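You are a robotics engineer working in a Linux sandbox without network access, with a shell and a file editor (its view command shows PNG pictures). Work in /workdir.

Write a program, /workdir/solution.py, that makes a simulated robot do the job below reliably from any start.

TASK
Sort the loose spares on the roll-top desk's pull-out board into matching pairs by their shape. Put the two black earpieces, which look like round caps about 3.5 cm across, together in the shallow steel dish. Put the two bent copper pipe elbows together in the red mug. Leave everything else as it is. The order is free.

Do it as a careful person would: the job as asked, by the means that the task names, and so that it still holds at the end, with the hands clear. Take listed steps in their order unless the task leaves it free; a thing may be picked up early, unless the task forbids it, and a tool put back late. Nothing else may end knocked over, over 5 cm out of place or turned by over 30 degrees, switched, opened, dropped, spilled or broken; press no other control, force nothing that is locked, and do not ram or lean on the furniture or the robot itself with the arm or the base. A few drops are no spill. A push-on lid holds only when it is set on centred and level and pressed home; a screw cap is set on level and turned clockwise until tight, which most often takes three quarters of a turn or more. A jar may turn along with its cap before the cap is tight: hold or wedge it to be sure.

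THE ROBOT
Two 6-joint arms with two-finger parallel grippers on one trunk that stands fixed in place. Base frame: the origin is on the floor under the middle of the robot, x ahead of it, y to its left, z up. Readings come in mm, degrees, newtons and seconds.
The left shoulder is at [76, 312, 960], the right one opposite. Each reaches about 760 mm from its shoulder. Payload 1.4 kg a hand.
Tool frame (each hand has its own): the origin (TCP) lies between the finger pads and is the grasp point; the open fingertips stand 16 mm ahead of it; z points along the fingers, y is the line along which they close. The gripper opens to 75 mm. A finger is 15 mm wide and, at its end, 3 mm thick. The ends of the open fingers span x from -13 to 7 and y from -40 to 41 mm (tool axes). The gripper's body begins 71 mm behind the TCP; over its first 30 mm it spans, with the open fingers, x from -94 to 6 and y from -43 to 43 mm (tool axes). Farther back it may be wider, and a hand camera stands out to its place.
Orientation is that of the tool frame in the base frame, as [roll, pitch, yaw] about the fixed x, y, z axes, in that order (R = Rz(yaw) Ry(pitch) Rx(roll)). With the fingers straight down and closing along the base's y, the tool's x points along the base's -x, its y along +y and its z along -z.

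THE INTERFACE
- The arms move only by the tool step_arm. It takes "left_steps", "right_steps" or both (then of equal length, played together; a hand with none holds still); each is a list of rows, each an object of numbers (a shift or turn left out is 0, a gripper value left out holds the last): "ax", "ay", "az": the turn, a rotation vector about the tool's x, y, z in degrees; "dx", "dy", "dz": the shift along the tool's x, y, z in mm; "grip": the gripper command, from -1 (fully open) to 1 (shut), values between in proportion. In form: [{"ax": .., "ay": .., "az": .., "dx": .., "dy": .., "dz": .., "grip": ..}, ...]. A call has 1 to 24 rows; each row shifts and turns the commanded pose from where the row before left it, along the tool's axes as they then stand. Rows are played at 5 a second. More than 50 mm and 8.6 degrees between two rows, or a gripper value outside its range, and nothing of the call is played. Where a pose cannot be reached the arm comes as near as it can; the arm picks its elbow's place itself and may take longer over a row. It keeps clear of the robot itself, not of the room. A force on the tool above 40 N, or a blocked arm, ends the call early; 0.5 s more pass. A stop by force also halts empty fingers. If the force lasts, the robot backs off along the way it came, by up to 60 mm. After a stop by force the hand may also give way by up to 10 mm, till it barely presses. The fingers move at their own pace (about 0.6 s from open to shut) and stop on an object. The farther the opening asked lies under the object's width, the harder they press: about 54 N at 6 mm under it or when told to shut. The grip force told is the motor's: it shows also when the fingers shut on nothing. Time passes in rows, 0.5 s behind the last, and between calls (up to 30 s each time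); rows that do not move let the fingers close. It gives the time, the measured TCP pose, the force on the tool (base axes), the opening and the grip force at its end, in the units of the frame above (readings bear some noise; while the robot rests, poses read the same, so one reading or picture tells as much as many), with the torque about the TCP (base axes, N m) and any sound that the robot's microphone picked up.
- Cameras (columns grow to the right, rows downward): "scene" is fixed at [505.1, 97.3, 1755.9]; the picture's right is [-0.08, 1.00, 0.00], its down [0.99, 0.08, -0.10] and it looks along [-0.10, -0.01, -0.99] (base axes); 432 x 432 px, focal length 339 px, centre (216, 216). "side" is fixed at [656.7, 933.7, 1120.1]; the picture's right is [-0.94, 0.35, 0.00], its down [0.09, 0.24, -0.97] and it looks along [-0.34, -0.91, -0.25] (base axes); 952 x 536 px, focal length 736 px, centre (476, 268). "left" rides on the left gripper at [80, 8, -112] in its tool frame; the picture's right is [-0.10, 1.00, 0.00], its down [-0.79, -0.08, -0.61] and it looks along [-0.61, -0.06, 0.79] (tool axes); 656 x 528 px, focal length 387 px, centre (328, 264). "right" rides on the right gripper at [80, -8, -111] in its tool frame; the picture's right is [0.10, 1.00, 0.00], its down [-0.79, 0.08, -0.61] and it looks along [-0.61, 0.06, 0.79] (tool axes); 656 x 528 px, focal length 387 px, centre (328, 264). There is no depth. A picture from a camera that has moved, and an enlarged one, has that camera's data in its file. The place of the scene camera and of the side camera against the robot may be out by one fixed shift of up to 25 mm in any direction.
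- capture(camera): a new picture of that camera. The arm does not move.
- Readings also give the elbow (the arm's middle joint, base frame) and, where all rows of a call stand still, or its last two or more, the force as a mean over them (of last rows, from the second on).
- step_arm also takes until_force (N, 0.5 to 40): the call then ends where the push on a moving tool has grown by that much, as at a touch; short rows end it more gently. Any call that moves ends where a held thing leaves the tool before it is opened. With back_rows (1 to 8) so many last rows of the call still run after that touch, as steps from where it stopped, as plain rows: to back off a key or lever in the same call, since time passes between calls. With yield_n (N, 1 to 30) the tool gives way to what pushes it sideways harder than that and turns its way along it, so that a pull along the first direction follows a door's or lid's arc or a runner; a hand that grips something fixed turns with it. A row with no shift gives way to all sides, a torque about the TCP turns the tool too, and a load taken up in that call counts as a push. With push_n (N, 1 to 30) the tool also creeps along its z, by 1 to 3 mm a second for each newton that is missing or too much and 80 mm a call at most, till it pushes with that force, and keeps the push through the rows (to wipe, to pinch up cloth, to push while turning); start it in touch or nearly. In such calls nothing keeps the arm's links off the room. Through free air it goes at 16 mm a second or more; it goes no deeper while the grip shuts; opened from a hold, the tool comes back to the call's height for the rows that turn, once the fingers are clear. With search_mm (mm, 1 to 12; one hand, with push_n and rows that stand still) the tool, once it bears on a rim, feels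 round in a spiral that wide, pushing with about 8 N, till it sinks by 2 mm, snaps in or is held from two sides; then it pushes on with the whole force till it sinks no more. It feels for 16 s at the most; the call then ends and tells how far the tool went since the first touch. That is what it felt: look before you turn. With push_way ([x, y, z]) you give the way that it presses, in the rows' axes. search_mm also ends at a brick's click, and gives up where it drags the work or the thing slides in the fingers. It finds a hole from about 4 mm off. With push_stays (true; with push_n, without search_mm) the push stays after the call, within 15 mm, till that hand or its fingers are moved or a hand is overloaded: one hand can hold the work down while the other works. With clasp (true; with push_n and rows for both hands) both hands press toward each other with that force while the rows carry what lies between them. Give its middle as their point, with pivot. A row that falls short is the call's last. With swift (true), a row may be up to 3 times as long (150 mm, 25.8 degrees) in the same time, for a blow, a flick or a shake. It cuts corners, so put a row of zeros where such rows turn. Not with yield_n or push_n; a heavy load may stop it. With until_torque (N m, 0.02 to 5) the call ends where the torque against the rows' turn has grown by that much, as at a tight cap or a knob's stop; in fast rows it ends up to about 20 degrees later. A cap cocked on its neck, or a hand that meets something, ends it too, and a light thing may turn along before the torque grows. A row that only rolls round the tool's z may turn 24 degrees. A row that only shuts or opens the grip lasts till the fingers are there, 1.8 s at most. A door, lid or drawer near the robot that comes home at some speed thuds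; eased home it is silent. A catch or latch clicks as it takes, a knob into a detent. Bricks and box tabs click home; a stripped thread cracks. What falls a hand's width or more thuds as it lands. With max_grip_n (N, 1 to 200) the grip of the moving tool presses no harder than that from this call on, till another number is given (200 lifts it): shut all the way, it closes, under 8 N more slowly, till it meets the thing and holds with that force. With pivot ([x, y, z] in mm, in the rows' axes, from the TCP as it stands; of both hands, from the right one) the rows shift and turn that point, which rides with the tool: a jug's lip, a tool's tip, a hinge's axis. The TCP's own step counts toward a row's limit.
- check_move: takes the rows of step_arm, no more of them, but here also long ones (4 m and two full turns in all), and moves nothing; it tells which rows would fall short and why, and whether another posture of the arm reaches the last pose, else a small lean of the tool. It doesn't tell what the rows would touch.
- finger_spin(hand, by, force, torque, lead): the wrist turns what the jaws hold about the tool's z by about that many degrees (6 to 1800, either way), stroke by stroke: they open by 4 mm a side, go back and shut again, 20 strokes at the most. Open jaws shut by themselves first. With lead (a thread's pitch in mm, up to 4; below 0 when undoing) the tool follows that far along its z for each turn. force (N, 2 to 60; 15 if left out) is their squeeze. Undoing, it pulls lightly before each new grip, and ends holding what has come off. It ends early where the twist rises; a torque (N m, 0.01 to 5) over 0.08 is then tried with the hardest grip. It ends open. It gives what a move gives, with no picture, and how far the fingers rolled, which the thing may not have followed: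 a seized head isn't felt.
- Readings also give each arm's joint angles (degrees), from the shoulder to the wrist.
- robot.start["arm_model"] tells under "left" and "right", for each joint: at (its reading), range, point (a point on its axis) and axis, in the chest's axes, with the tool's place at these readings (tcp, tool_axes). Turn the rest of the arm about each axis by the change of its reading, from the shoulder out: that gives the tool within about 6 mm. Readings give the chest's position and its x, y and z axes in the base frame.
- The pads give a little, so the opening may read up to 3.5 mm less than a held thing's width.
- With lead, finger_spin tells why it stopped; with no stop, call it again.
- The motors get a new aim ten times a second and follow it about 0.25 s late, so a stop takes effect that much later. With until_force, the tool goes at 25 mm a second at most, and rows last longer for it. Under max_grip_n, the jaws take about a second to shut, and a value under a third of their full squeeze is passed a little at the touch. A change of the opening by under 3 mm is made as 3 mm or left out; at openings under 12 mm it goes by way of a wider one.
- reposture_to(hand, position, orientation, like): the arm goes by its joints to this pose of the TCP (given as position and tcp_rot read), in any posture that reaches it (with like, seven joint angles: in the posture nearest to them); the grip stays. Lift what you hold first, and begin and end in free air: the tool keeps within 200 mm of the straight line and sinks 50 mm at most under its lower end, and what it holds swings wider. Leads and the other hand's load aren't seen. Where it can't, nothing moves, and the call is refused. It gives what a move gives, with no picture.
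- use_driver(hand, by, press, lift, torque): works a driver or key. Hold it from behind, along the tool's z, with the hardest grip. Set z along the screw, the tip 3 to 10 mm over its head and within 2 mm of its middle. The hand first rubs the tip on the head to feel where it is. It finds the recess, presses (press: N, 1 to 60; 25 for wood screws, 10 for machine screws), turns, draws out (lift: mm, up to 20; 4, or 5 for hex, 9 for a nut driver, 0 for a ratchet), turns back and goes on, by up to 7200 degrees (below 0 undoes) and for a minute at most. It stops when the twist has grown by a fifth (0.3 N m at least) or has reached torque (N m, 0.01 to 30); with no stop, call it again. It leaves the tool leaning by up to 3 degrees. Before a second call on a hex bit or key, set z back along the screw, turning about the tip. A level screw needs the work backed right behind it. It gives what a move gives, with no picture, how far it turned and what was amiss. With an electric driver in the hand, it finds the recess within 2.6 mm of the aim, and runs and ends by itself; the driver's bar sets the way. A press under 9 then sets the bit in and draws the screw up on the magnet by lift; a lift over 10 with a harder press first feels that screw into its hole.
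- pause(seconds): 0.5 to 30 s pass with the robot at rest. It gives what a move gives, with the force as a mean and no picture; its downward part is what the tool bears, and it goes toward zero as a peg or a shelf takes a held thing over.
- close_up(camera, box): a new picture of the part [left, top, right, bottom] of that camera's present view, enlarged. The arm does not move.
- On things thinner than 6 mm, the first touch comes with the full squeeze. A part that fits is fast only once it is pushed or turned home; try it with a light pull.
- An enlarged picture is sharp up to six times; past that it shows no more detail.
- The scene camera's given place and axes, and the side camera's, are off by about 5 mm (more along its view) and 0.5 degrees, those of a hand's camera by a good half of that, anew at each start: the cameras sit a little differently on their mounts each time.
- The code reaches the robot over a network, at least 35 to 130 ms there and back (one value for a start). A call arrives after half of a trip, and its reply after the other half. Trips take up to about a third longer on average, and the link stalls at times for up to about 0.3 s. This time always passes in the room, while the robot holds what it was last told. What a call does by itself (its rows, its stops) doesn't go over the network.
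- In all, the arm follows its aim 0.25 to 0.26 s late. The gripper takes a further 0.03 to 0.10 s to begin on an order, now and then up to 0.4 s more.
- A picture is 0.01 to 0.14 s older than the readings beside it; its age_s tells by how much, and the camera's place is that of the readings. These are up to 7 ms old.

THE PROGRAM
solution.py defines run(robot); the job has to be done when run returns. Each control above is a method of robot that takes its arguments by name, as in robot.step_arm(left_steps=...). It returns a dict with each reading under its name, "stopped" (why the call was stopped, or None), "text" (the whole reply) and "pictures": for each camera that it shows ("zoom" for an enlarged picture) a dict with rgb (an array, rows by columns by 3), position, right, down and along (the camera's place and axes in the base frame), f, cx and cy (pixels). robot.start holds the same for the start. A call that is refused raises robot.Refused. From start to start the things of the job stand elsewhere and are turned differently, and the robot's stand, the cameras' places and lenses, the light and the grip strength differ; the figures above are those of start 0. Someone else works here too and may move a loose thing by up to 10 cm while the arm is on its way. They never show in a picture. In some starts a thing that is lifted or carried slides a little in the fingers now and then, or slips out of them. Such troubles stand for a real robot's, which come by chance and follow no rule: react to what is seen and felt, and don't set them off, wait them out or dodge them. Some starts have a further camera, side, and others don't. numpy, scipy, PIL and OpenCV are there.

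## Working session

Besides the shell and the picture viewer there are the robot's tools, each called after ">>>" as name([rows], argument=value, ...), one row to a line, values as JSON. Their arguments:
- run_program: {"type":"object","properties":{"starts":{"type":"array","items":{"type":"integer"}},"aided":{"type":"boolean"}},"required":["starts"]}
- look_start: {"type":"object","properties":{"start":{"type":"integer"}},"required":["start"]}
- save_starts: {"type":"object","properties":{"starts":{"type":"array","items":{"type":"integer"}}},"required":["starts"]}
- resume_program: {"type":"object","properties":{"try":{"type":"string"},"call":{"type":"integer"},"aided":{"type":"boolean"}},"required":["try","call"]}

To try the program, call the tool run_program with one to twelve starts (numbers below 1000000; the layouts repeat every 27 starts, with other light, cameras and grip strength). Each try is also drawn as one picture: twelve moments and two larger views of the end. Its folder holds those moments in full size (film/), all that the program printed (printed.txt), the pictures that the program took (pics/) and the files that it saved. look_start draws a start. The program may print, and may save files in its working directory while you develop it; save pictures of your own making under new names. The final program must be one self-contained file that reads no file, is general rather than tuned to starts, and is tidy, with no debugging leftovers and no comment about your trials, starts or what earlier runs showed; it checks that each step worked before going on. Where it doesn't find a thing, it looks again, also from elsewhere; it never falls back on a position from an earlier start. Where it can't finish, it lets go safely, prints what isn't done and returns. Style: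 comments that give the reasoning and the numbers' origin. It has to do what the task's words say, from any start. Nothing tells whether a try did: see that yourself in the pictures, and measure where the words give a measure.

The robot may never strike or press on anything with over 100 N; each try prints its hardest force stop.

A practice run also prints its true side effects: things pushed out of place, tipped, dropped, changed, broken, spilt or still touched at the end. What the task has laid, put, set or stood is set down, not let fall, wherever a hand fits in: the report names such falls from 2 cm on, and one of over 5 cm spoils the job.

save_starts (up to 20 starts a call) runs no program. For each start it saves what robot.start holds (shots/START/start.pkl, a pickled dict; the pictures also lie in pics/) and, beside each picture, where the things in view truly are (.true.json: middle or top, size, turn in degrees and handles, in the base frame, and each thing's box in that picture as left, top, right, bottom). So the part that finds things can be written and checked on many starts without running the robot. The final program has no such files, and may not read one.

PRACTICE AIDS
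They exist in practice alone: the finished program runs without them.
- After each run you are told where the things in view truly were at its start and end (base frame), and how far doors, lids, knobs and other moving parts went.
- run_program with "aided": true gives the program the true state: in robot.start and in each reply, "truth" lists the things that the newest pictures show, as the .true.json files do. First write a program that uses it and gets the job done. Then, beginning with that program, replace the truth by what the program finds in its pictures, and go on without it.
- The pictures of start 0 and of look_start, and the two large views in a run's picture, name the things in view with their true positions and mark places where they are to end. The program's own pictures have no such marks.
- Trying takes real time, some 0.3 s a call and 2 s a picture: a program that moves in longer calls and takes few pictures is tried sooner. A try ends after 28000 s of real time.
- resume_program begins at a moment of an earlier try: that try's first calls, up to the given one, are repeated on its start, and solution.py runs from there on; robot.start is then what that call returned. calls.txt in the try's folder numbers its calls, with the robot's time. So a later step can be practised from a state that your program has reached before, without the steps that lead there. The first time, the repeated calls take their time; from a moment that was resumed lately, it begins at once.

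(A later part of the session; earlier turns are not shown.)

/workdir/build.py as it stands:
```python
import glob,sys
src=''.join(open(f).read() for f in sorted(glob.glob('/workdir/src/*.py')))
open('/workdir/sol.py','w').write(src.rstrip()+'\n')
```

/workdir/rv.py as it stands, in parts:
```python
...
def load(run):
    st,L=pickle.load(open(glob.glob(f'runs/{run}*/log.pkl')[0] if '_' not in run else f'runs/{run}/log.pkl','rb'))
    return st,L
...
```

>>> run_program(starts=[228,229,230,231,232,233,234,235,236,237,238,239])

```text
start 228: the program ran to its end; ended at 334 s after 129 calls; force stops 0; side effects: none; picture: runs/023_start228/film.png
truly, at the start (base frame, mm): earpiece middle [647.0, 170.0, 750.0], turned -150.0 degrees; steel parts dish middle [525.0, 32.0, 759.0], turned 180.0 degrees; earpiece middle [635.0, 127.0, 751.0], turned -150.0 degrees; copper elbow middle [505.0, 250.0, 744.0], turned -141.0 degrees; mug middle [467.0, -128.0, 783.0], turned -114.0 degrees; copper elbow middle [612.0, -164.0, 744.0], turned 102.0 degrees; case opener middle [560.0, 167.0, 747.0], turned 155.0 degrees; work mat middle [570.0, 55.0, 736.0], turned -179.0 degrees
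truly, at the end (base frame, mm): earpiece middle [546.0, 49.0, 764.0], turned -85.0 degrees; steel parts dish middle [525.0, 32.0, 759.0], turned 180.0 degrees; earpiece middle [521.0, 1.0, 765.0], turned -174.0 degrees; copper elbow middle [480.0, -118.0, 753.0], turned 172.0 degrees; mug middle [467.0, -128.0, 783.0], turned -114.0 degrees; copper elbow middle [478.0, -115.0, 771.0], turned 23.0 degrees; black desk chair backrest middle [207.0, 655.0, 742.0], turned to -0.0 degrees (shut 0.0, open 18.0)
truly, parts that move: black desk chair backrest turns from 0 (shut) to 18 (open) degrees: -0 at the start, -0 to -0 on the way, -0 at the end; roll-top desk right writing board slides from 0 (shut) to 320 (open) mm: 300 at the start, 300 to 300 on the way, 300 at the end
Done: earpieces in the dish, elbows in the mug.

start 229: the program ran to its end; ended at 382 s after 155 calls; force stops 0; side effects: none; picture: runs/023_start229/film.png
truly, at the start (base frame, mm): earpiece middle [646.0, 120.0, 750.0], turned -150.0 degrees; steel parts dish middle [525.0, -18.0, 759.0], turned 180.0 degrees; earpiece middle [635.0, 77.0, 751.0], turned -150.0 degrees; copper elbow middle [438.0, 109.0, 744.0], turned 28.0 degrees; mug middle [481.0, -170.0, 784.0], turned 177.0 degrees; copper elbow middle [622.0, -194.0, 744.0], turned -128.0 degrees; case opener middle [560.0, 117.0, 747.0], turned 155.0 degrees; work mat middle [570.0, 5.0, 736.0], turned -179.0 degrees; wristwatch middle [638.0, 206.0, 741.0], turned -140.0 degrees
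truly, at the end (base frame, mm): earpiece middle [527.0, -46.0, 764.0], turned 157.0 degrees; steel parts dish middle [525.0, -18.0, 759.0], turned 180.0 degrees; earpiece middle [539.0, 5.0, 765.0], turned -169.0 degrees; copper elbow middle [504.0, -186.0, 762.0], turned 91.0 degrees; mug middle [481.0, -170.0, 784.0], turned 177.0 degrees; copper elbow middle [498.0, -162.0, 763.0], turned -89.0 degrees; black desk chair backrest middle [207.0, 605.0, 742.0], turned to -0.0 degrees (shut 0.0, open 18.0)
truly, parts that move: black desk chair backrest turns from 0 (shut) to 18 (open) degrees: -0 at the start, -0 to -0 on the way, -0 at the end; roll-top desk right writing board slides from 0 (shut) to 320 (open) mm: 300 at the start, 299.9 to 300 on the way, 299.9 at the end
Trying again: the copper elbow has slid in the fingers.
Trying again: the copper elbow is not where it was.
Done: earpieces in the dish, elbows in the mug.

start 230: the program ran to its end; ended at 393 s after 150 calls; force stops 0; side effects: none; picture: runs/023_start230/film.png
truly, at the start (base frame, mm): earpiece middle [696.0, 170.0, 750.0], turned -150.0 degrees; steel parts dish middle [575.0, 32.0, 759.0], turned 180.0 degrees; earpiece middle [685.0, 127.0, 751.0], turned -150.0 degrees; copper elbow middle [474.0, 186.0, 744.0], turned -67.0 degrees; mug middle [505.0, -127.0, 783.0], turned -95.0 degrees; copper elbow middle [655.0, -116.0, 744.0], turned 158.0 degrees; case opener middle [610.0, 167.0, 747.0], turned 155.0 degrees; work mat middle [620.0, 55.0, 736.0], turned -179.0 degrees
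truly, at the end (base frame, mm): earpiece middle [554.0, 16.0, 764.0], turned 165.0 degrees; steel parts dish middle [575.0, 32.0, 759.0], turned 180.0 degrees; earpiece middle [607.0, 32.0, 765.0], turned -75.0 degrees; copper elbow middle [512.0, -111.0, 756.0], turned -41.0 degrees; mug middle [505.0, -127.0, 783.0], turned -95.0 degrees; copper elbow middle [491.0, -110.0, 779.0], turned 53.0 degrees; black desk chair backrest middle [257.0, 655.0, 742.0], turned to -0.0 degrees (shut 0.0, open 18.0)
truly, parts that move: black desk chair backrest turns from 0 (shut) to 18 (open) degrees: -0 at the start, -0 to -0 on the way, -0 at the end; roll-top desk right writing board slides from 0 (shut) to 320 (open) mm: 300 at the start, 300 to 300 on the way, 300 at the end
Trying again: the copper elbow has slid in the fingers.
Trying again: the earpiece is not where it was.
Done: earpieces in the dish, elbows in the mug.

start 231: the program ran to its end; ended at 332 s after 130 calls; force stops 0; side effects: none; picture: runs/023_start231/film.png
truly, at the start (base frame, mm): earpiece middle [647.0, 170.0, 750.0], turned -150.0 degrees; steel parts dish middle [525.0, 32.0, 759.0], turned 180.0 degrees; earpiece middle [635.0, 127.0, 751.0], turned -150.0 degrees; copper elbow middle [521.0, 231.0, 744.0], turned 74.0 degrees; mug middle [495.0, -130.0, 783.0], turned -90.0 degrees; copper elbow middle [587.0, -156.0, 744.0], turned -99.0 degrees; case opener middle [560.0, 167.0, 747.0], turned 155.0 degrees; work mat middle [570.0, 55.0, 736.0], turned -179.0 degrees
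truly, at the end (base frame, mm): earpiece middle [554.0, 34.0, 764.0], turned -83.0 degrees; steel parts dish middle [525.0, 32.0, 759.0], turned 180.0 degrees; earpiece middle [513.0, 4.0, 765.0], turned -164.0 degrees; copper elbow middle [498.0, -113.0, 753.0], turned 79.0 degrees; mug middle [495.0, -130.0, 783.0], turned -90.0 degrees; copper elbow middle [499.0, -119.0, 770.0], turned -166.0 degrees; black desk chair backrest middle [207.0, 655.0, 742.0], turned to -0.0 degrees (shut 0.0, open 18.0)
truly, parts that move: black desk chair backrest turns from 0 (shut) to 18 (open) degrees: -0 at the start, -0 to -0 on the way, -0 at the end; roll-top desk right writing board slides from 0 (shut) to 320 (open) mm: 300 at the start, 300 to 300 on the way, 300 at the end
Done: earpieces in the dish, elbows in the mug.

start 232: the program ran to its end; ended at 354 s after 137 calls; force stops 0; side effects: none; picture: runs/023_start232/film.png
truly, at the start (base frame, mm): earpiece middle [646.0, 120.0, 750.0], turned -150.0 degrees; steel parts dish middle [525.0, -17.0, 759.0], turned 180.0 degrees; earpiece middle [635.0, 77.0, 751.0], turned -150.0 degrees; copper elbow middle [421.0, 198.0, 744.0], turned -176.0 degrees; mug middle [495.0, -179.0, 783.0], turned -90.0 degrees; copper elbow middle [621.0, -203.0, 744.0], turned -141.0 degrees; case opener middle [560.0, 117.0, 747.0], turned 155.0 degrees; work mat middle [570.0, 5.0, 736.0], turned -179.0 degrees; wristwatch middle [638.0, 207.0, 741.0], turned -140.0 degrees
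truly, at the end (base frame, mm): earpiece middle [504.0, -40.0, 764.0], turned 166.0 degrees; steel parts dish middle [526.0, -18.0, 759.0], turned 180.0 degrees; earpiece middle [540.0, -1.0, 765.0], turned 168.0 degrees; copper elbow middle [499.0, -171.0, 769.0], turned -180.0 degrees; mug middle [495.0, -180.0, 783.0], turned -90.0 degrees; copper elbow middle [492.0, -155.0, 753.0], turned 120.0 degrees; black desk chair backrest middle [207.0, 605.0, 742.0], turned to -0.0 degrees (shut 0.0, open 18.0)
truly, parts that move: black desk chair backrest turns from 0 (shut) to 18 (open) degrees: -0 at the start, -0 to -0 on the way, -0 at the end; roll-top desk right writing board slides from 0 (shut) to 320 (open) mm: 300 at the start, 299.8 to 300 on the way, 299.8 at the end
Done: earpieces in the dish, elbows in the mug.

start 233: the program ran to its end; ended at 329 s after 131 calls; force stops 0; side effects: none; picture: runs/023_start233/film.png
truly, at the start (base frame, mm): earpiece middle [647.0, 170.0, 750.0], turned -150.0 degrees; steel parts dish middle [525.0, 32.0, 759.0], turned 180.0 degrees; earpiece middle [635.0, 127.0, 751.0], turned -150.0 degrees; copper elbow middle [470.0, 249.0, 744.0], turned -115.0 degrees; mug middle [495.0, -130.0, 783.0], turned -90.0 degrees; copper elbow middle [595.0, -130.0, 744.0], turned -116.0 degrees; case opener middle [560.0, 167.0, 747.0], turned 155.0 degrees; work mat middle [570.0, 55.0, 736.0], turned -179.0 degrees
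truly, at the end (base frame, mm): earpiece middle [557.0, 38.0, 764.0], turned -79.0 degrees; steel parts dish middle [526.0, 32.0, 759.0], turned -180.0 degrees; earpiece middle [504.0, 13.0, 765.0], turned -180.0 degrees; copper elbow middle [492.0, -107.0, 753.0], turned 84.0 degrees; mug middle [495.0, -130.0, 783.0], turned -90.0 degrees; copper elbow middle [494.0, -118.0, 770.0], turned 160.0 degrees; black desk chair backrest middle [207.0, 655.0, 742.0], turned to -0.0 degrees (shut 0.0, open 18.0)
truly, parts that move: black desk chair backrest turns from 0 (shut) to 18 (open) degrees: -0 at the start, -0 to -0 on the way, -0 at the end; roll-top desk right writing board slides from 0 (shut) to 320 (open) mm: 300 at the start, 299.8 to 300 on the way, 299.8 at the end
Done: earpieces in the dish, elbows in the mug.

start 234: the program ran to its end; ended at 341 s after 129 calls; force stops 0; side effects: none; picture: runs/023_start234/film.png
truly, at the start (base frame, mm): earpiece middle [647.0, 220.0, 750.0], turned -150.0 degrees; steel parts dish middle [525.0, 82.0, 759.0], turned 180.0 degrees; earpiece middle [635.0, 177.0, 751.0], turned -150.0 degrees; copper elbow middle [553.0, 283.0, 744.0], turned -160.0 degrees; mug middle [495.0, -80.0, 783.0], turned -90.0 degrees; copper elbow middle [630.0, -67.0, 744.0], turned -50.0 degrees; case opener middle [560.0, 217.0, 747.0], turned 155.0 degrees; work mat middle [570.0, 105.0, 736.0], turned -179.0 degrees; wristwatch middle [638.0, 306.0, 741.0], turned -140.0 degrees
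truly, at the end (base frame, mm): earpiece middle [546.0, 99.0, 764.0], turned -54.0 degrees; steel parts dish middle [525.0, 82.0, 759.0], turned 180.0 degrees; earpiece middle [521.0, 55.0, 765.0], turned -178.0 degrees; copper elbow middle [490.0, -53.0, 757.0], turned 26.0 degrees; mug middle [495.0, -80.0, 783.0], turned -90.0 degrees; copper elbow middle [499.0, -77.0, 762.0], turned 8.0 degrees; case opener middle [560.0, 217.0, 747.0], turned 155.0 degrees
truly, parts that move: roll-top desk right writing board slides from 0 (shut) to 320 (open) mm: 300 at the start, 299.9 to 300 on the way, 299.9 at the end
Done: earpieces in the dish, elbows in the mug.

start 235: the program ran to its end; ended at 535 s after 175 calls; force stops 0; side effects: none; picture: runs/023_start235/film.png
truly, at the start (base frame, mm): earpiece middle [647.0, 170.0, 750.0], turned -150.0 degrees; steel parts dish middle [525.0, 32.0, 759.0], turned 180.0 degrees; earpiece middle [635.0, 127.0, 751.0], turned -150.0 degrees; copper elbow middle [529.0, 228.0, 744.0], turned 73.0 degrees; mug middle [495.0, -130.0, 783.0], turned -90.0 degrees; copper elbow middle [578.0, -113.0, 744.0], turned 180.0 degrees; black desk chair backrest middle [207.0, 655.0, 742.0], turned to -0.0 degrees (shut 0.0, open 18.0); work mat middle [570.0, 55.0, 736.0], turned -179.0 degrees
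truly, at the end (base frame, mm): earpiece middle [552.0, 28.0, 764.0], turned -109.0 degrees; steel parts dish middle [525.0, 32.0, 759.0], turned 180.0 degrees; earpiece middle [497.0, 41.0, 765.0], turned -92.0 degrees; copper elbow middle [482.0, -102.0, 781.0], turned 11.0 degrees; mug middle [495.0, -130.0, 783.0], turned -90.0 degrees; copper elbow middle [494.0, -115.0, 763.0], turned -108.0 degrees; black desk chair backrest middle [207.0, 655.0, 742.0], turned to -0.0 degrees (shut 0.0, open 18.0)
truly, parts that move: black desk chair backrest turns from 0 (shut) to 18 (open) degrees: -0 at the start, -0 to -0 on the way, -0 at the end; roll-top desk right writing board slides from 0 (shut) to 320 (open) mm: 300 at the start, 300 to 300 on the way, 300 at the end; roll-top desk right top drawer slides from 0 (shut) to 400 (open) mm: 0 at the start, 0 to 0 on the way, 0 at the end
Trying again: the copper elbow is not where it was.
Not done: one copper elbow is seen neither in the red mug nor on the board.

start 236: the program ran to its end; ended at 393 s after 160 calls; force stops 0; side effects: none; picture: runs/023_start236/film.png
truly, at the start (base frame, mm): earpiece middle [696.0, 120.0, 750.0], turned -150.0 degrees; steel parts dish middle [575.0, -18.0, 759.0], turned 180.0 degrees; earpiece middle [685.0, 77.0, 751.0], turned -150.0 degrees; copper elbow middle [558.0, 198.0, 744.0], turned -47.0 degrees; mug middle [551.0, -173.0, 784.0], turned -176.0 degrees; copper elbow middle [693.0, -179.0, 744.0], turned -93.0 degrees; case opener middle [610.0, 117.0, 747.0], turned 155.0 degrees
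truly, at the end (base frame, mm): earpiece middle [555.0, -36.0, 764.0], turned 173.0 degrees; steel parts dish middle [576.0, -18.0, 759.0], turned 180.0 degrees; earpiece middle [603.0, -14.0, 765.0], turned -150.0 degrees; copper elbow middle [576.0, -172.0, 752.0], turned 22.0 degrees; mug middle [552.0, -173.0, 784.0], turned -175.0 degrees; copper elbow middle [563.0, -168.0, 765.0], turned 146.0 degrees; black desk chair backrest middle [257.0, 605.0, 742.0], turned to -0.0 degrees (shut 0.0, open 18.0)
truly, parts that move: black desk chair backrest turns from 0 (shut) to 18 (open) degrees: -0 at the start, -0 to -0 on the way, -0 at the end; roll-top desk right writing board slides from 0 (shut) to 320 (open) mm: 300 at the start, 299.8 to 300 on the way, 299.8 at the end
Trying again: the copper elbow slipped out.
Done: earpieces in the dish, elbows in the mug.

start 237: the program ran to its end; ended at 363 s after 142 calls; force stops 0; side effects: none; picture: runs/023_start237/film.png
truly, at the start (base frame, mm): earpiece middle [596.0, 220.0, 750.0], turned -150.0 degrees; steel parts dish middle [475.0, 83.0, 759.0], turned 180.0 degrees; earpiece middle [585.0, 177.0, 751.0], turned -150.0 degrees; copper elbow middle [422.0, 299.0, 744.0], turned 88.0 degrees; mug middle [445.0, -79.0, 783.0], turned -90.0 degrees; copper elbow middle [527.0, -74.0, 744.0], turned -161.0 degrees; case opener middle [510.0, 217.0, 747.0], turned 155.0 degrees; work mat middle [520.0, 105.0, 736.0], turned -179.0 degrees; wristwatch middle [588.0, 307.0, 741.0], turned -140.0 degrees; link tool middle [613.0, 111.0, 744.0], turned 180.0 degrees; roll-top desk right writing board middle [588.0, 93.0, 725.0], slid to 300.0 (shut 0.0, open 320.0)
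truly, at the end (base frame, mm): earpiece middle [477.0, 57.0, 764.0], turned 142.0 degrees; steel parts dish middle [475.0, 82.0, 759.0], turned 180.0 degrees; earpiece middle [501.0, 96.0, 765.0], turned -113.0 degrees; copper elbow middle [441.0, -58.0, 753.0], turned -168.0 degrees; mug middle [445.0, -80.0, 783.0], turned -90.0 degrees; copper elbow middle [444.0, -52.0, 771.0], turned -39.0 degrees; case opener middle [510.0, 217.0, 747.0], turned 155.0 degrees
truly, parts that move: roll-top desk right writing board slides from 0 (shut) to 320 (open) mm: 300 at the start, 299.9 to 300 on the way, 299.9 at the end
Trying again: the copper elbow is not where it was.
Done: earpieces in the dish, elbows in the mug.

start 238: the program ran to its end; ended at 349 s after 137 calls; force stops 0; side effects: none; picture: runs/023_start238/film.png
truly, at the start (base frame, mm): earpiece middle [646.0, 220.0, 750.0], turned -150.0 degrees; steel parts dish middle [525.0, 83.0, 759.0], turned 180.0 degrees; earpiece middle [635.0, 177.0, 751.0], turned -150.0 degrees; copper elbow middle [531.0, 287.0, 744.0], turned -55.0 degrees; mug middle [495.0, -79.0, 783.0], turned -90.0 degrees; copper elbow middle [572.0, -70.0, 744.0], turned 175.0 degrees; case opener middle [560.0, 217.0, 747.0], turned 155.0 degrees; work mat middle [570.0, 105.0, 736.0], turned -179.0 degrees
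truly, at the end (base frame, mm): earpiece middle [551.0, 93.0, 764.0], turned -81.0 degrees; steel parts dish middle [525.0, 82.0, 759.0], turned -180.0 degrees; earpiece middle [518.0, 55.0, 765.0], turned 165.0 degrees; copper elbow middle [493.0, -66.0, 752.0], turned -22.0 degrees; mug middle [495.0, -80.0, 783.0], turned -90.0 degrees; copper elbow middle [489.0, -47.0, 773.0], turned -87.0 degrees; case opener middle [560.0, 217.0, 747.0], turned 155.0 degrees
truly, parts that move: roll-top desk right writing board slides from 0 (shut) to 320 (open) mm: 300 at the start, 300 to 300 on the way, 300 at the end
Trying again: the copper elbow has slid in the fingers.
Done: earpieces in the dish, elbows in the mug.

start 239: the program ran to its end; ended at 389 s after 144 calls; force stops 0; side effects: none; picture: runs/023_start239/film.png
truly, at the start (base frame, mm): earpiece middle [647.0, 170.0, 750.0], turned -150.0 degrees; steel parts dish middle [525.0, 32.0, 759.0], turned 180.0 degrees; earpiece middle [635.0, 127.0, 751.0], turned -150.0 degrees; copper elbow middle [536.0, 229.0, 744.0], turned 70.0 degrees; mug middle [471.0, -96.0, 785.0], turned 180.0 degrees; copper elbow middle [598.0, -150.0, 744.0], turned 71.0 degrees; case opener middle [560.0, 167.0, 747.0], turned 155.0 degrees; work mat middle [570.0, 55.0, 736.0], turned -179.0 degrees
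truly, at the end (base frame, mm): earpiece middle [510.0, 9.0, 764.0], turned 168.0 degrees; steel parts dish middle [525.0, 32.0, 759.0], turned 180.0 degrees; earpiece middle [551.0, 41.0, 765.0], turned -98.0 degrees; copper elbow middle [488.0, -104.0, 753.0], turned 111.0 degrees; mug middle [471.0, -97.0, 785.0], turned 180.0 degrees; copper elbow middle [502.0, -104.0, 771.0], turned -168.0 degrees; black desk chair backrest middle [207.0, 655.0, 742.0], turned to -0.0 degrees (shut 0.0, open 18.0)
truly, parts that move: black desk chair backrest turns from 0 (shut) to 18 (open) degrees: -0 at the start, -0 to -0 on the way, -0 at the end; roll-top desk right writing board slides from 0 (shut) to 320 (open) mm: 300 at the start, 299.9 to 300 on the way, 299.9 at the end
Trying again: the copper elbow is not where it was.
Done: earpieces in the dish, elbows in the mug.
```

View /workdir/runs/023_start235/film.png

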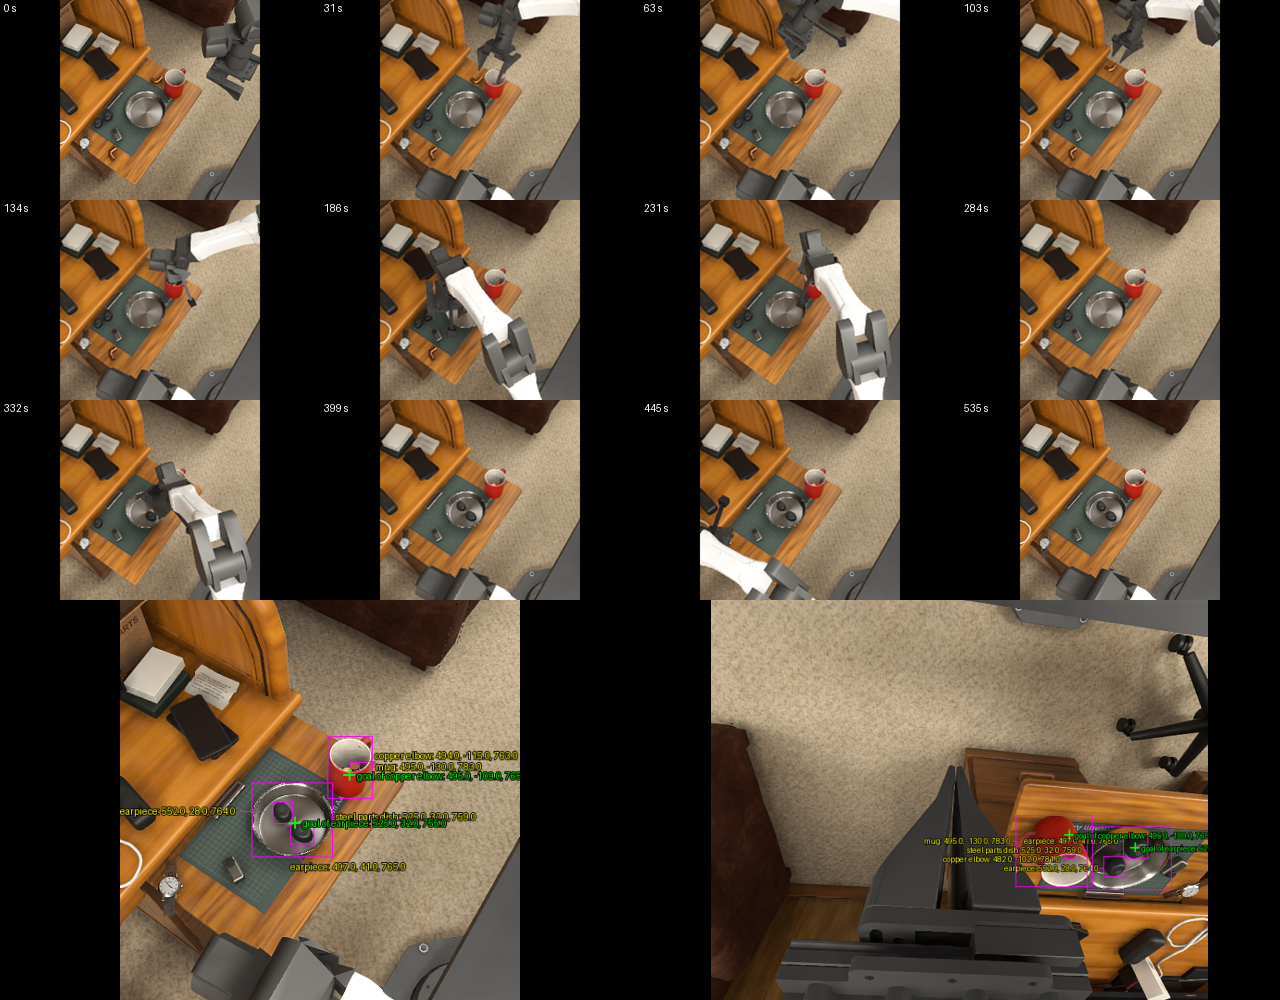

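```bash
cd /workdir && ls runs/023_start235 runs/023_start235/film; ls runs/023_start235/pics | grep png | tail -50; cat runs/023_start235/printed.txt; tail -70 runs/023_start235/calls.txt | cut -c1-170
```

```text
runs/023_start235:
calls.txt
film
film.png
pics
printed.txt
solution.py

runs/023_start235/film:
00_0s.png
01_31s.png
02_63s.png
03_103s.png
04_134s.png
05_186s.png
06_231s.png
07_284s.png
08_332s.png
09_399s.png
10_445s.png
11_535s.png
068_zoom.png
071_left.png
075_left.png
079_left.png
081_left.png
087_left.png
091_left.png
093_left.png
100_scene.png
101_zoom.png
102_zoom.png
103_zoom.png
104_zoom.png
105_zoom.png
106_zoom.png
109_right.png
114_left.png
116_left.png
124_left.png
127_left.png
129_left.png
136_scene.png
137_zoom.png
138_zoom.png
139_zoom.png
140_zoom.png
141_zoom.png
142_zoom.png
145_left.png
148_left.png
153_left.png
156_left.png
158_left.png
166_scene.png
167_zoom.png
168_zoom.png
169_zoom.png
170_zoom.png
171_zoom.png
172_zoom.png
174_left.png
178_left.png
180_left.png
184_left.png
187_left.png
191_right.png
194_right.png
198_right.png
201_right.png
203_right.png
Trying again: the copper elbow is not where it was.
Not done: one copper elbow is seen neither in the red mug nor on the board.
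106 319.5 s step_arm
107 319.6 s capture
108 325.4 s step_arm
109 326.4 s step_arm
110 328.9 s step_arm
111 332.5 s step_arm
112 337.0 s step_arm
113 337.1 s capture
114 337.2 s close_up
115 337.3 s close_up
116 337.5 s close_up
117 337.6 s close_up
118 337.7 s close_up
119 337.8 s close_up
120 349.4 s step_arm
121 354.2 s step_arm
122 354.3 s capture
123 357.7 s step_arm
124 357.8 s capture
125 361.6 s step_arm
126 363.8 s step_arm
127 366.4 s step_arm
128 367.4 s step_arm
129 367.6 s capture
130 377.6 s step_arm
131 377.6 s capture
132 381.9 s step_arm
133 382.0 s capture
134 386.3 s step_arm
135 387.2 s step_arm
136 388.2 s step_arm
137 390.6 s step_arm
138 394.2 s step_arm
139 398.8 s step_arm
140 398.9 s capture
141 399.0 s close_up
142 399.2 s close_up
143 399.3 s close_up
144 399.4 s close_up
145 399.6 s close_up
146 399.7 s close_up
147 411.2 s step_arm
148 411.4 s capture
149 421.9 s step_arm
150 424.9 s step_arm
151 425.0 s capture
152 432.7 s step_arm
153 432.8 s capture
154 442.1 s step_arm
155 444.7 s step_arm
156 444.8 s capture
157 455.3 s step_arm
158 459.1 s step_arm
159 459.2 s capture
160 468.8 s step_arm
161 473.8 s step_arm
162 473.9 s capture
163 483.1 s step_arm
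164 486.5 s step_arm
165 486.6 s capture
166 496.8 s step_arm
167 500.0 s step_arm
168 500.1 s capture
169 510.1 s step_arm
170 513.2 s step_arm
171 513.3 s capture
172 521.3 s step_arm
173 521.4 s capture
174 533.5 s step_arm
175 534.7 s step_arm
```

```bash
cd /workdir && ls src && cat fin.sh mk.sh && grep -n "seen neither" -B90 -A40 solution.py
```

```text
a_head.py
b_arm.py
c_view.py
d_board.py
e_things.py
g_chart.py
h_plan.py
i_control.py
j_job.py
cd /workdir && python3 build.py && grep -v '^ *note(' sol.py > final.py && python3 -c "import final"
cd /workdir && python3 build.py && cat sol.py dev.py > solution.py && python3 -c "import solution"
1743-        load, container = arm.load, self.scene.container_of(arm.load)
1744-        # The fingers open wider with each try, in case the load has clung to them.
1745-        release = plan_release(self.scene, arm, load, arm.opening + 8 + 4 * self.deliveries)
1746-        if release.cost > TOO_COSTLY or self.deliveries > 4:
1747-            return self.put_back(arm, near=container.p)
1748-
1749-        arm.travel(self.scene, release.p + release.away, release.R)
1750-        for share in (0.7, None):
1751-            now = self.seen_again(arm.look(self.chart), container)
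1752-            if not now:
1753-                print(f"The {container.name} is not where it was.")
1754-                return self.find_again(arm, container)
1755-            if norm(arm.load.middle - load.middle) > 6:
1756-                raise Interrupted(f"the {load.name} has slid in the fingers")
1757-            # Little of the board shows from here, so the container itself is the better guide.
1758-            p = release.p + now.p - container.p
1759-            if share:
1760-                arm.settle(p + share * release.away, release.R, on_the_way=True)
1761-        self.let_go(arm, p, release, slack=10)
1762-
1763-    def put_back(self, arm, near):
1764-        release = plan_put_back(self.scene, arm, arm.load, arm.opening + 12, near)
1765-        if release.cost > OUT_OF_QUESTION:
1766-            raise Interrupted(f"there is no room to put the {arm.load.name} down")
1767-        arm.travel(self.scene, release.p + release.away, release.R)
1768-        arm.look(self.chart)
1769-        self.let_go(arm, release.p, release, slack=18)
1770-
1771-    def let_go(self, arm, p, release, slack):
1772-        """Lowers the load, opens if it got to within slack mm, and makes sure that the hand is empty."""
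1773-        load = arm.load
1774-        try:
1775-            miss = arm.settle(p, release.R)
1776-            if miss < slack:
1777-                arm.load = None
1778-                arm.open_to(release.opening)
1779-        finally:
1780-            arm.straight(p + release.away, release.R)
1781-        arm.shut(load.grip_force)
1782-        if arm.opening > EMPTY:
1783-            arm.load = load
1784-            raise Interrupted(f"the {load.name} is still in the hand")
1785-
1786-    # -------- the whole
1787-
1788-    def next_step(self):
1789-        """Does one step of the job, and tells whether there was one to do."""
1790-        for arm in self.arms:
1791-            if arm.load:
1792-                self.deliver(arm)
1793-                return True
1794-        self.survey()
1795-        scene = self.scene
1796-        if not self.all_found() and not scene.loose():
1797-            self.look_around()
1798-        choice = self.choose()
1799-        if not choice:
1800-            return False
1801-        grasp, spare, arm = choice
1802-        if not arm.located:
1803-            # Two pictures of the board pin down the arm's errors, and with them its true reach.
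1804-            if not list(islice(self.lookouts(arm), 2)):
1805-                raise Interrupted(f"the {arm.hand} hand's camera did not recognise the board")
1806-            grasp = plan_grasp(scene, arm, spare, self.failed)
1807-        if grasp.cost < 3 * TOO_COSTLY:
1808-            self.take(arm, spare, grasp)
1809-            self.deliver(arm)
1810-        return True
1811-
1812-    def clear_hands(self):
1813-        for arm in self.arms:
1814-            if arm.load:
1815-                self.put_back(arm, near=self.handled.middle)
1816-            arm.park(self.scene)
1817-
1818-    def attempt(self, step):
1819-        try:
1820-            return step()
1821-        except Interrupted as reason:
1822-            print(f"Trying again: {reason}.")
1823-            return True
1824-
1825-    def report(self):
1826-        scene = self.scene
1827-        if scene is None:
1828-            return print("Not done: the board was not found.")
1829-        left = [f"the {kind.name} was not found" for kind, found in ((Dish, scene.dish), (Mug, scene.mug)) if not found]
1830-        if not left:
1831-            left = [f"one {spare.name} is still on the board" for spare in scene.loose()]
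1832-            for kind, home in ((Elbow, Mug), (Earpiece, Dish)):
1833:                left += [f"one {kind.name} is seen neither in the {home.name} nor on the board"] * self.missing(kind)
1834-        left += [f"the {arm.hand} hand found no place for its {arm.load.name}" for arm in self.arms if arm.load]
1835-        print("Not done: " + "; ".join(left) + "." if left else "Done: earpieces in the dish, elbows in the mug.")
1836-
1837-
1838-def run(robot):
1839-    job = Job(robot)
1840-    for _ in range(ROUNDS):
1841-        if not job.attempt(job.next_step):
1842-            break
1843-    for _ in range(3):
1844-        if not job.attempt(job.clear_hands):
1845-            break
1846-    job.report()
```

```bash
cd /workdir && python3 - <<'E'
import json, numpy as np, cv2, glob
d='runs/023_start235/pics/'
tiles=[]
for f in sorted(glob.glob(d+'*.png')):
    n=int(f.split('/')[-1][:3])
    if n<100: continue
    j=json.load(open(f[:-4]+'.json'))
    if not tiles and n==100: print(j)
    try:
        P=np.array(j['position']);r=np.array(j['right']);dn=np.array(j['down']);a=np.array(j['along'])
    except Exception as e:
        print(j); break
    q=np.array([495,-109,790.])-P
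    if q@a<=0: continue
    u=j['cx']+j['f']*(q@r)/(q@a); v=j['cy']+j['f']*(q@dn)/(q@a)
    im=cv2.imread(f); s=j['f']*70/(q@a)
    if 0<u<im.shape[1] and 0<v<im.shape[0]:
        M=np.array([[150/s,0,150-150/s*u],[0,150/s,150-150/s*v]])
        t=cv2.warpAffine(im,M,(300,300),flags=cv2.INTER_CUBIC)
        cv2.putText(t,f.split('/')[-1],(3,14),0,0.5,(0,255,255),1)
        tiles.append(t)
tiles=tiles[-20:]
while len(tiles)%5: tiles.append(np.zeros_like(tiles[0]))
cv2.imwrite('v/m235.png',np.vstack([np.hstack(tiles[i:i+5]) for i in range(0,len(tiles),5)]))
E
grep -n "def missing" -A22 solution.py; grep -n "def all_found" -A10 solution.py; grep -n "def look_around" -A45 solution.py; grep -n "def survey" -A50 solution.py
```

```text
{'position': [230.0, 367.2, 1688.5], 'right': [-0.8207, -0.5714, 0.0], 'down': [-0.5046, 0.7247, -0.4692], 'along': [0.2681, -0.3851, -0.8831], 'f': 583.9, 'cx': 216.0, 'cy': 216.0, 'age_s': 0.035}
1015:    def missing(self, kind, in_mug):
1016-        return max(2 - len(self.all_of(kind)) - in_mug * (kind is Elbow), 0)
1017-
1018-    def loose(self):
1019-        """The spares that are still to be sorted."""
1020-        return self.all_of(Elbow) + [spare for spare in self.all_of(Earpiece)
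1021-                                     if self.dish.off_axis(spare.p) > self.dish.sighted_radius - 8]
1022-
1023-    def things(self):
1024-        return [thing for thing in (self.dish, self.mug, *self.spares, *self.clutter) if thing]
1025-
1026-    def without(self, spare):
1027-        scene = copy.copy(self)
1028-        scene.spares = [other for other in self.spares if other is not spare]
1029-        return scene
1030-
1031-    def container_of(self, spare):
1032-        return self.mug if isinstance(spare, Elbow) else self.dish
1033-
1034-    def desk_distance(self, points):
1035-        """To the desk behind the board; its sizes were measured in pictures from above and the side."""
1036-        x, y, z = np.moveaxis(self.board.local(points), -1, 0)
1037-        top = box_distance(DESK_EDGE + 10 - x, z - 35) - 10       # 45 mm above the board, edge rounded
--
1616:    def missing(self, kind):
1617-        return self.scene.missing(kind, self.in_mug)
1618-
1619-    def all_found(self):
1620-        return self.scene.dish and self.scene.mug and not self.missing(Elbow) and not self.missing(Earpiece)
1621-
1622-    def lookouts(self, arm, targets=None):
1623-        """Hand pictures from well above the targets, or the arm's side of the board, that fit the chart."""
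1624-        board = self.board
1625-        spots = ((110, 130), (150, 30), (60, 60), (200, 150), (130, -60))  # from the front edge and the middle
1626-        for target in targets or [board.point((x, board.width / 2 + y * SIDE[arm.hand], 0)) for x, y in spots]:
1627-            lookout = plan_lookout(self.scene, arm, target)
1628-            if lookout.cost < TOO_COSTLY:
1629-                arm.travel(self.scene, lookout.p, lookout.R)
1630-                view = arm.look(self.chart)
1631-                if arm.registered:
1632-                    yield view
1633-
1634-    def look_into_mug(self):
1635-        """Looks for one more elbow from straight above: the mug's wall can hide it from the scene camera."""
1636-        mug = self.scene.mug
1637-        arm = min(self.arms, key=lambda arm: norm(arm_base(arm.hand) - mug.p))
1638-        for view in self.lookouts(arm, [np.append(mug.p[:2], mug.floor)]):
1619:    def all_found(self):
1620-        return self.scene.dish and self.scene.mug and not self.missing(Elbow) and not self.missing(Earpiece)
1621-
1622-    def lookouts(self, arm, targets=None):
1623-        """Hand pictures from well above the targets, or the arm's side of the board, that fit the chart."""
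1624-        board = self.board
1625-        spots = ((110, 130), (150, 30), (60, 60), (200, 150), (130, -60))  # from the front edge and the middle
1626-        for target in targets or [board.point((x, board.width / 2 + y * SIDE[arm.hand], 0)) for x, y in spots]:
1627-            lookout = plan_lookout(self.scene, arm, target)
1628-            if lookout.cost < TOO_COSTLY:
1629-                arm.travel(self.scene, lookout.p, lookout.R)
1644:    def look_around(self):
1645-        """Seeks with the hand cameras what the scene camera does not show."""
1646-        for arm in self.arms:
1647-            if not self.all_found():
1648-                for view in self.lookouts(arm):
1649-                    self.scene.add(self.chart.finder(view), self.in_mug)
1650-                    if self.all_found():
1651-                        break
1652-                arm.park(self.scene)
1653-
1654-    def seen_again(self, view, thing):
1655-        """The thing as the hand picture has it, or None if it is no longer where it was."""
1656-        nearer = [other for other in (self.scene.dish, self.scene.mug)
1657-                  if other.name != thing.name and norm(other.p - view.pos) < norm(thing.p - view.pos)]
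1658-        view = hiding(view, *[body for other in nearer for body in other.bodies()])
1659-        if thing.in_sight(view) < 0.35:
1660-            return thing  # too little of it is in sight to tell
1661-        found = thing.settled(view, np.diag(thing.leeway), 4 * UP, thing.middle)
1662-        if found.score > thing.least_score:
1663-            return found
1664-        # If it was found in the same place again after a doubt, the hand picture is to blame.
1665-        if any(norm(thing.p - place) < 6 for place in self.doubted):
1666-            return thing
1667-        self.doubted.append(thing.p)
1668-        return None
1669-
1670-    def find_again(self, arm, container):
1671-        """Seeks a container that was moved while the hand is full."""
1672-        arm.rise(40)
1673-        spot = container.p - container.height * UP
1674-        for view in self.lookouts(arm, [spot, spot + (70, 70, 0), spot + (70, -70, 0), spot + (-70, 0, 0)]):
1675-            finder = self.chart.finder(view)
1676-            dish, mug = finder.dish(), finder.mug()
1677-            self.scene.dish, self.scene.mug = dish or self.scene.dish, mug or self.scene.mug
1678-            if self.scene.container_of(arm.load) is not container:
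1679-                return
1680-        self.put_back(arm, near=self.handled.middle)
1681-
1682-    # -------- taking
1683-
1684-    def choose(self):
1685-        """The grasp, spare and arm that cost least, with the release that follows counted in."""
1686-        # Elbows go first: one that slips into the dish is easier to fetch from an empty one.
1687-        options = [(plan_grasp(self.scene, arm, spare, self.failed), spare, arm)
1688-                   for spare in self.scene.loose() for arm in self.arms]
1689-        costs = [grasp.cost + 12 * isinstance(spare, Earpiece) for grasp, spare, _ in options]
1585:    def survey(self):
1586-        """With both arms out of the way, finds everything anew in the scene camera's pictures."""
1587-        for arm in self.arms:
1588-            arm.park(self.scene)
1589-        if self.board is None:
1590-            self.mat = find_mat(self.robot)
1591-        top = look_from_above(self.robot, self.mat)
1592-        board = self.board = self.board or Board(top, self.mat)
1593-        finder = Finder(board, top, board.mat_red, board.mat_grey)
1594-        scene = self.scene = Scene(board)
1595-        scene.add(finder)
1596-        scene.clutter = finder.clutter(scene.things())
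1597-        self.chart = Chart(board, top, scene.things())
1598-        self.first = self.first or hiding(top, *self.chart.bodies)
1599-
1600-        if scene.mug:
1601-            # Elbows in the mug hide each other, so they are counted as they go in: the one
1602-            # that was lifted is there if the mug shows new copper (grain makes under 10 square mm).
1603-            before, self.copper = self.copper, finder.copper_in(scene.mug)
1604-            if before is not None and isinstance(self.handled, Elbow):
1605-                self.in_mug = min(self.in_mug, 1)
1606-                if (self.copper & ~grown(before, 1)).sum() > 40:
1607-                    self.in_mug += 1
1608-                elif self.missing(Elbow):
1609-                    self.look_into_mug()
1610-            self.handled = None
1611-        if not self.all_found() and len(self.failed) < 4:
1612-            # A spare that fell may lie half hidden. Where the board was bare before, a poorer likeness will do.
1613-            finder.caution, finder.focus = -0.25, what_is_new(top, self.first)
1614-            scene.add(finder, self.in_mug)
1615-
1616-    def missing(self, kind):
1617-        return self.scene.missing(kind, self.in_mug)
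1618-
1619-    def all_found(self):
1620-        return self.scene.dish and self.scene.mug and not self.missing(Elbow) and not self.missing(Earpiece)
1621-
1622-    def lookouts(self, arm, targets=None):
1623-        """Hand pictures from well above the targets, or the arm's side of the board, that fit the chart."""
1624-        board = self.board
1625-        spots = ((110, 130), (150, 30), (60, 60), (200, 150), (130, -60))  # from the front edge and the middle
1626-        for target in targets or [board.point((x, board.width / 2 + y * SIDE[arm.hand], 0)) for x, y in spots]:
1627-            lookout = plan_lookout(self.scene, arm, target)
1628-            if lookout.cost < TOO_COSTLY:
1629-                arm.travel(self.scene, lookout.p, lookout.R)
1630-                view = arm.look(self.chart)
1631-                if arm.registered:
1632-                    yield view
1633-
1634-    def look_into_mug(self):
1635-        """Looks for one more elbow from straight above: the mug's wall can hide it from the scene camera."""
```

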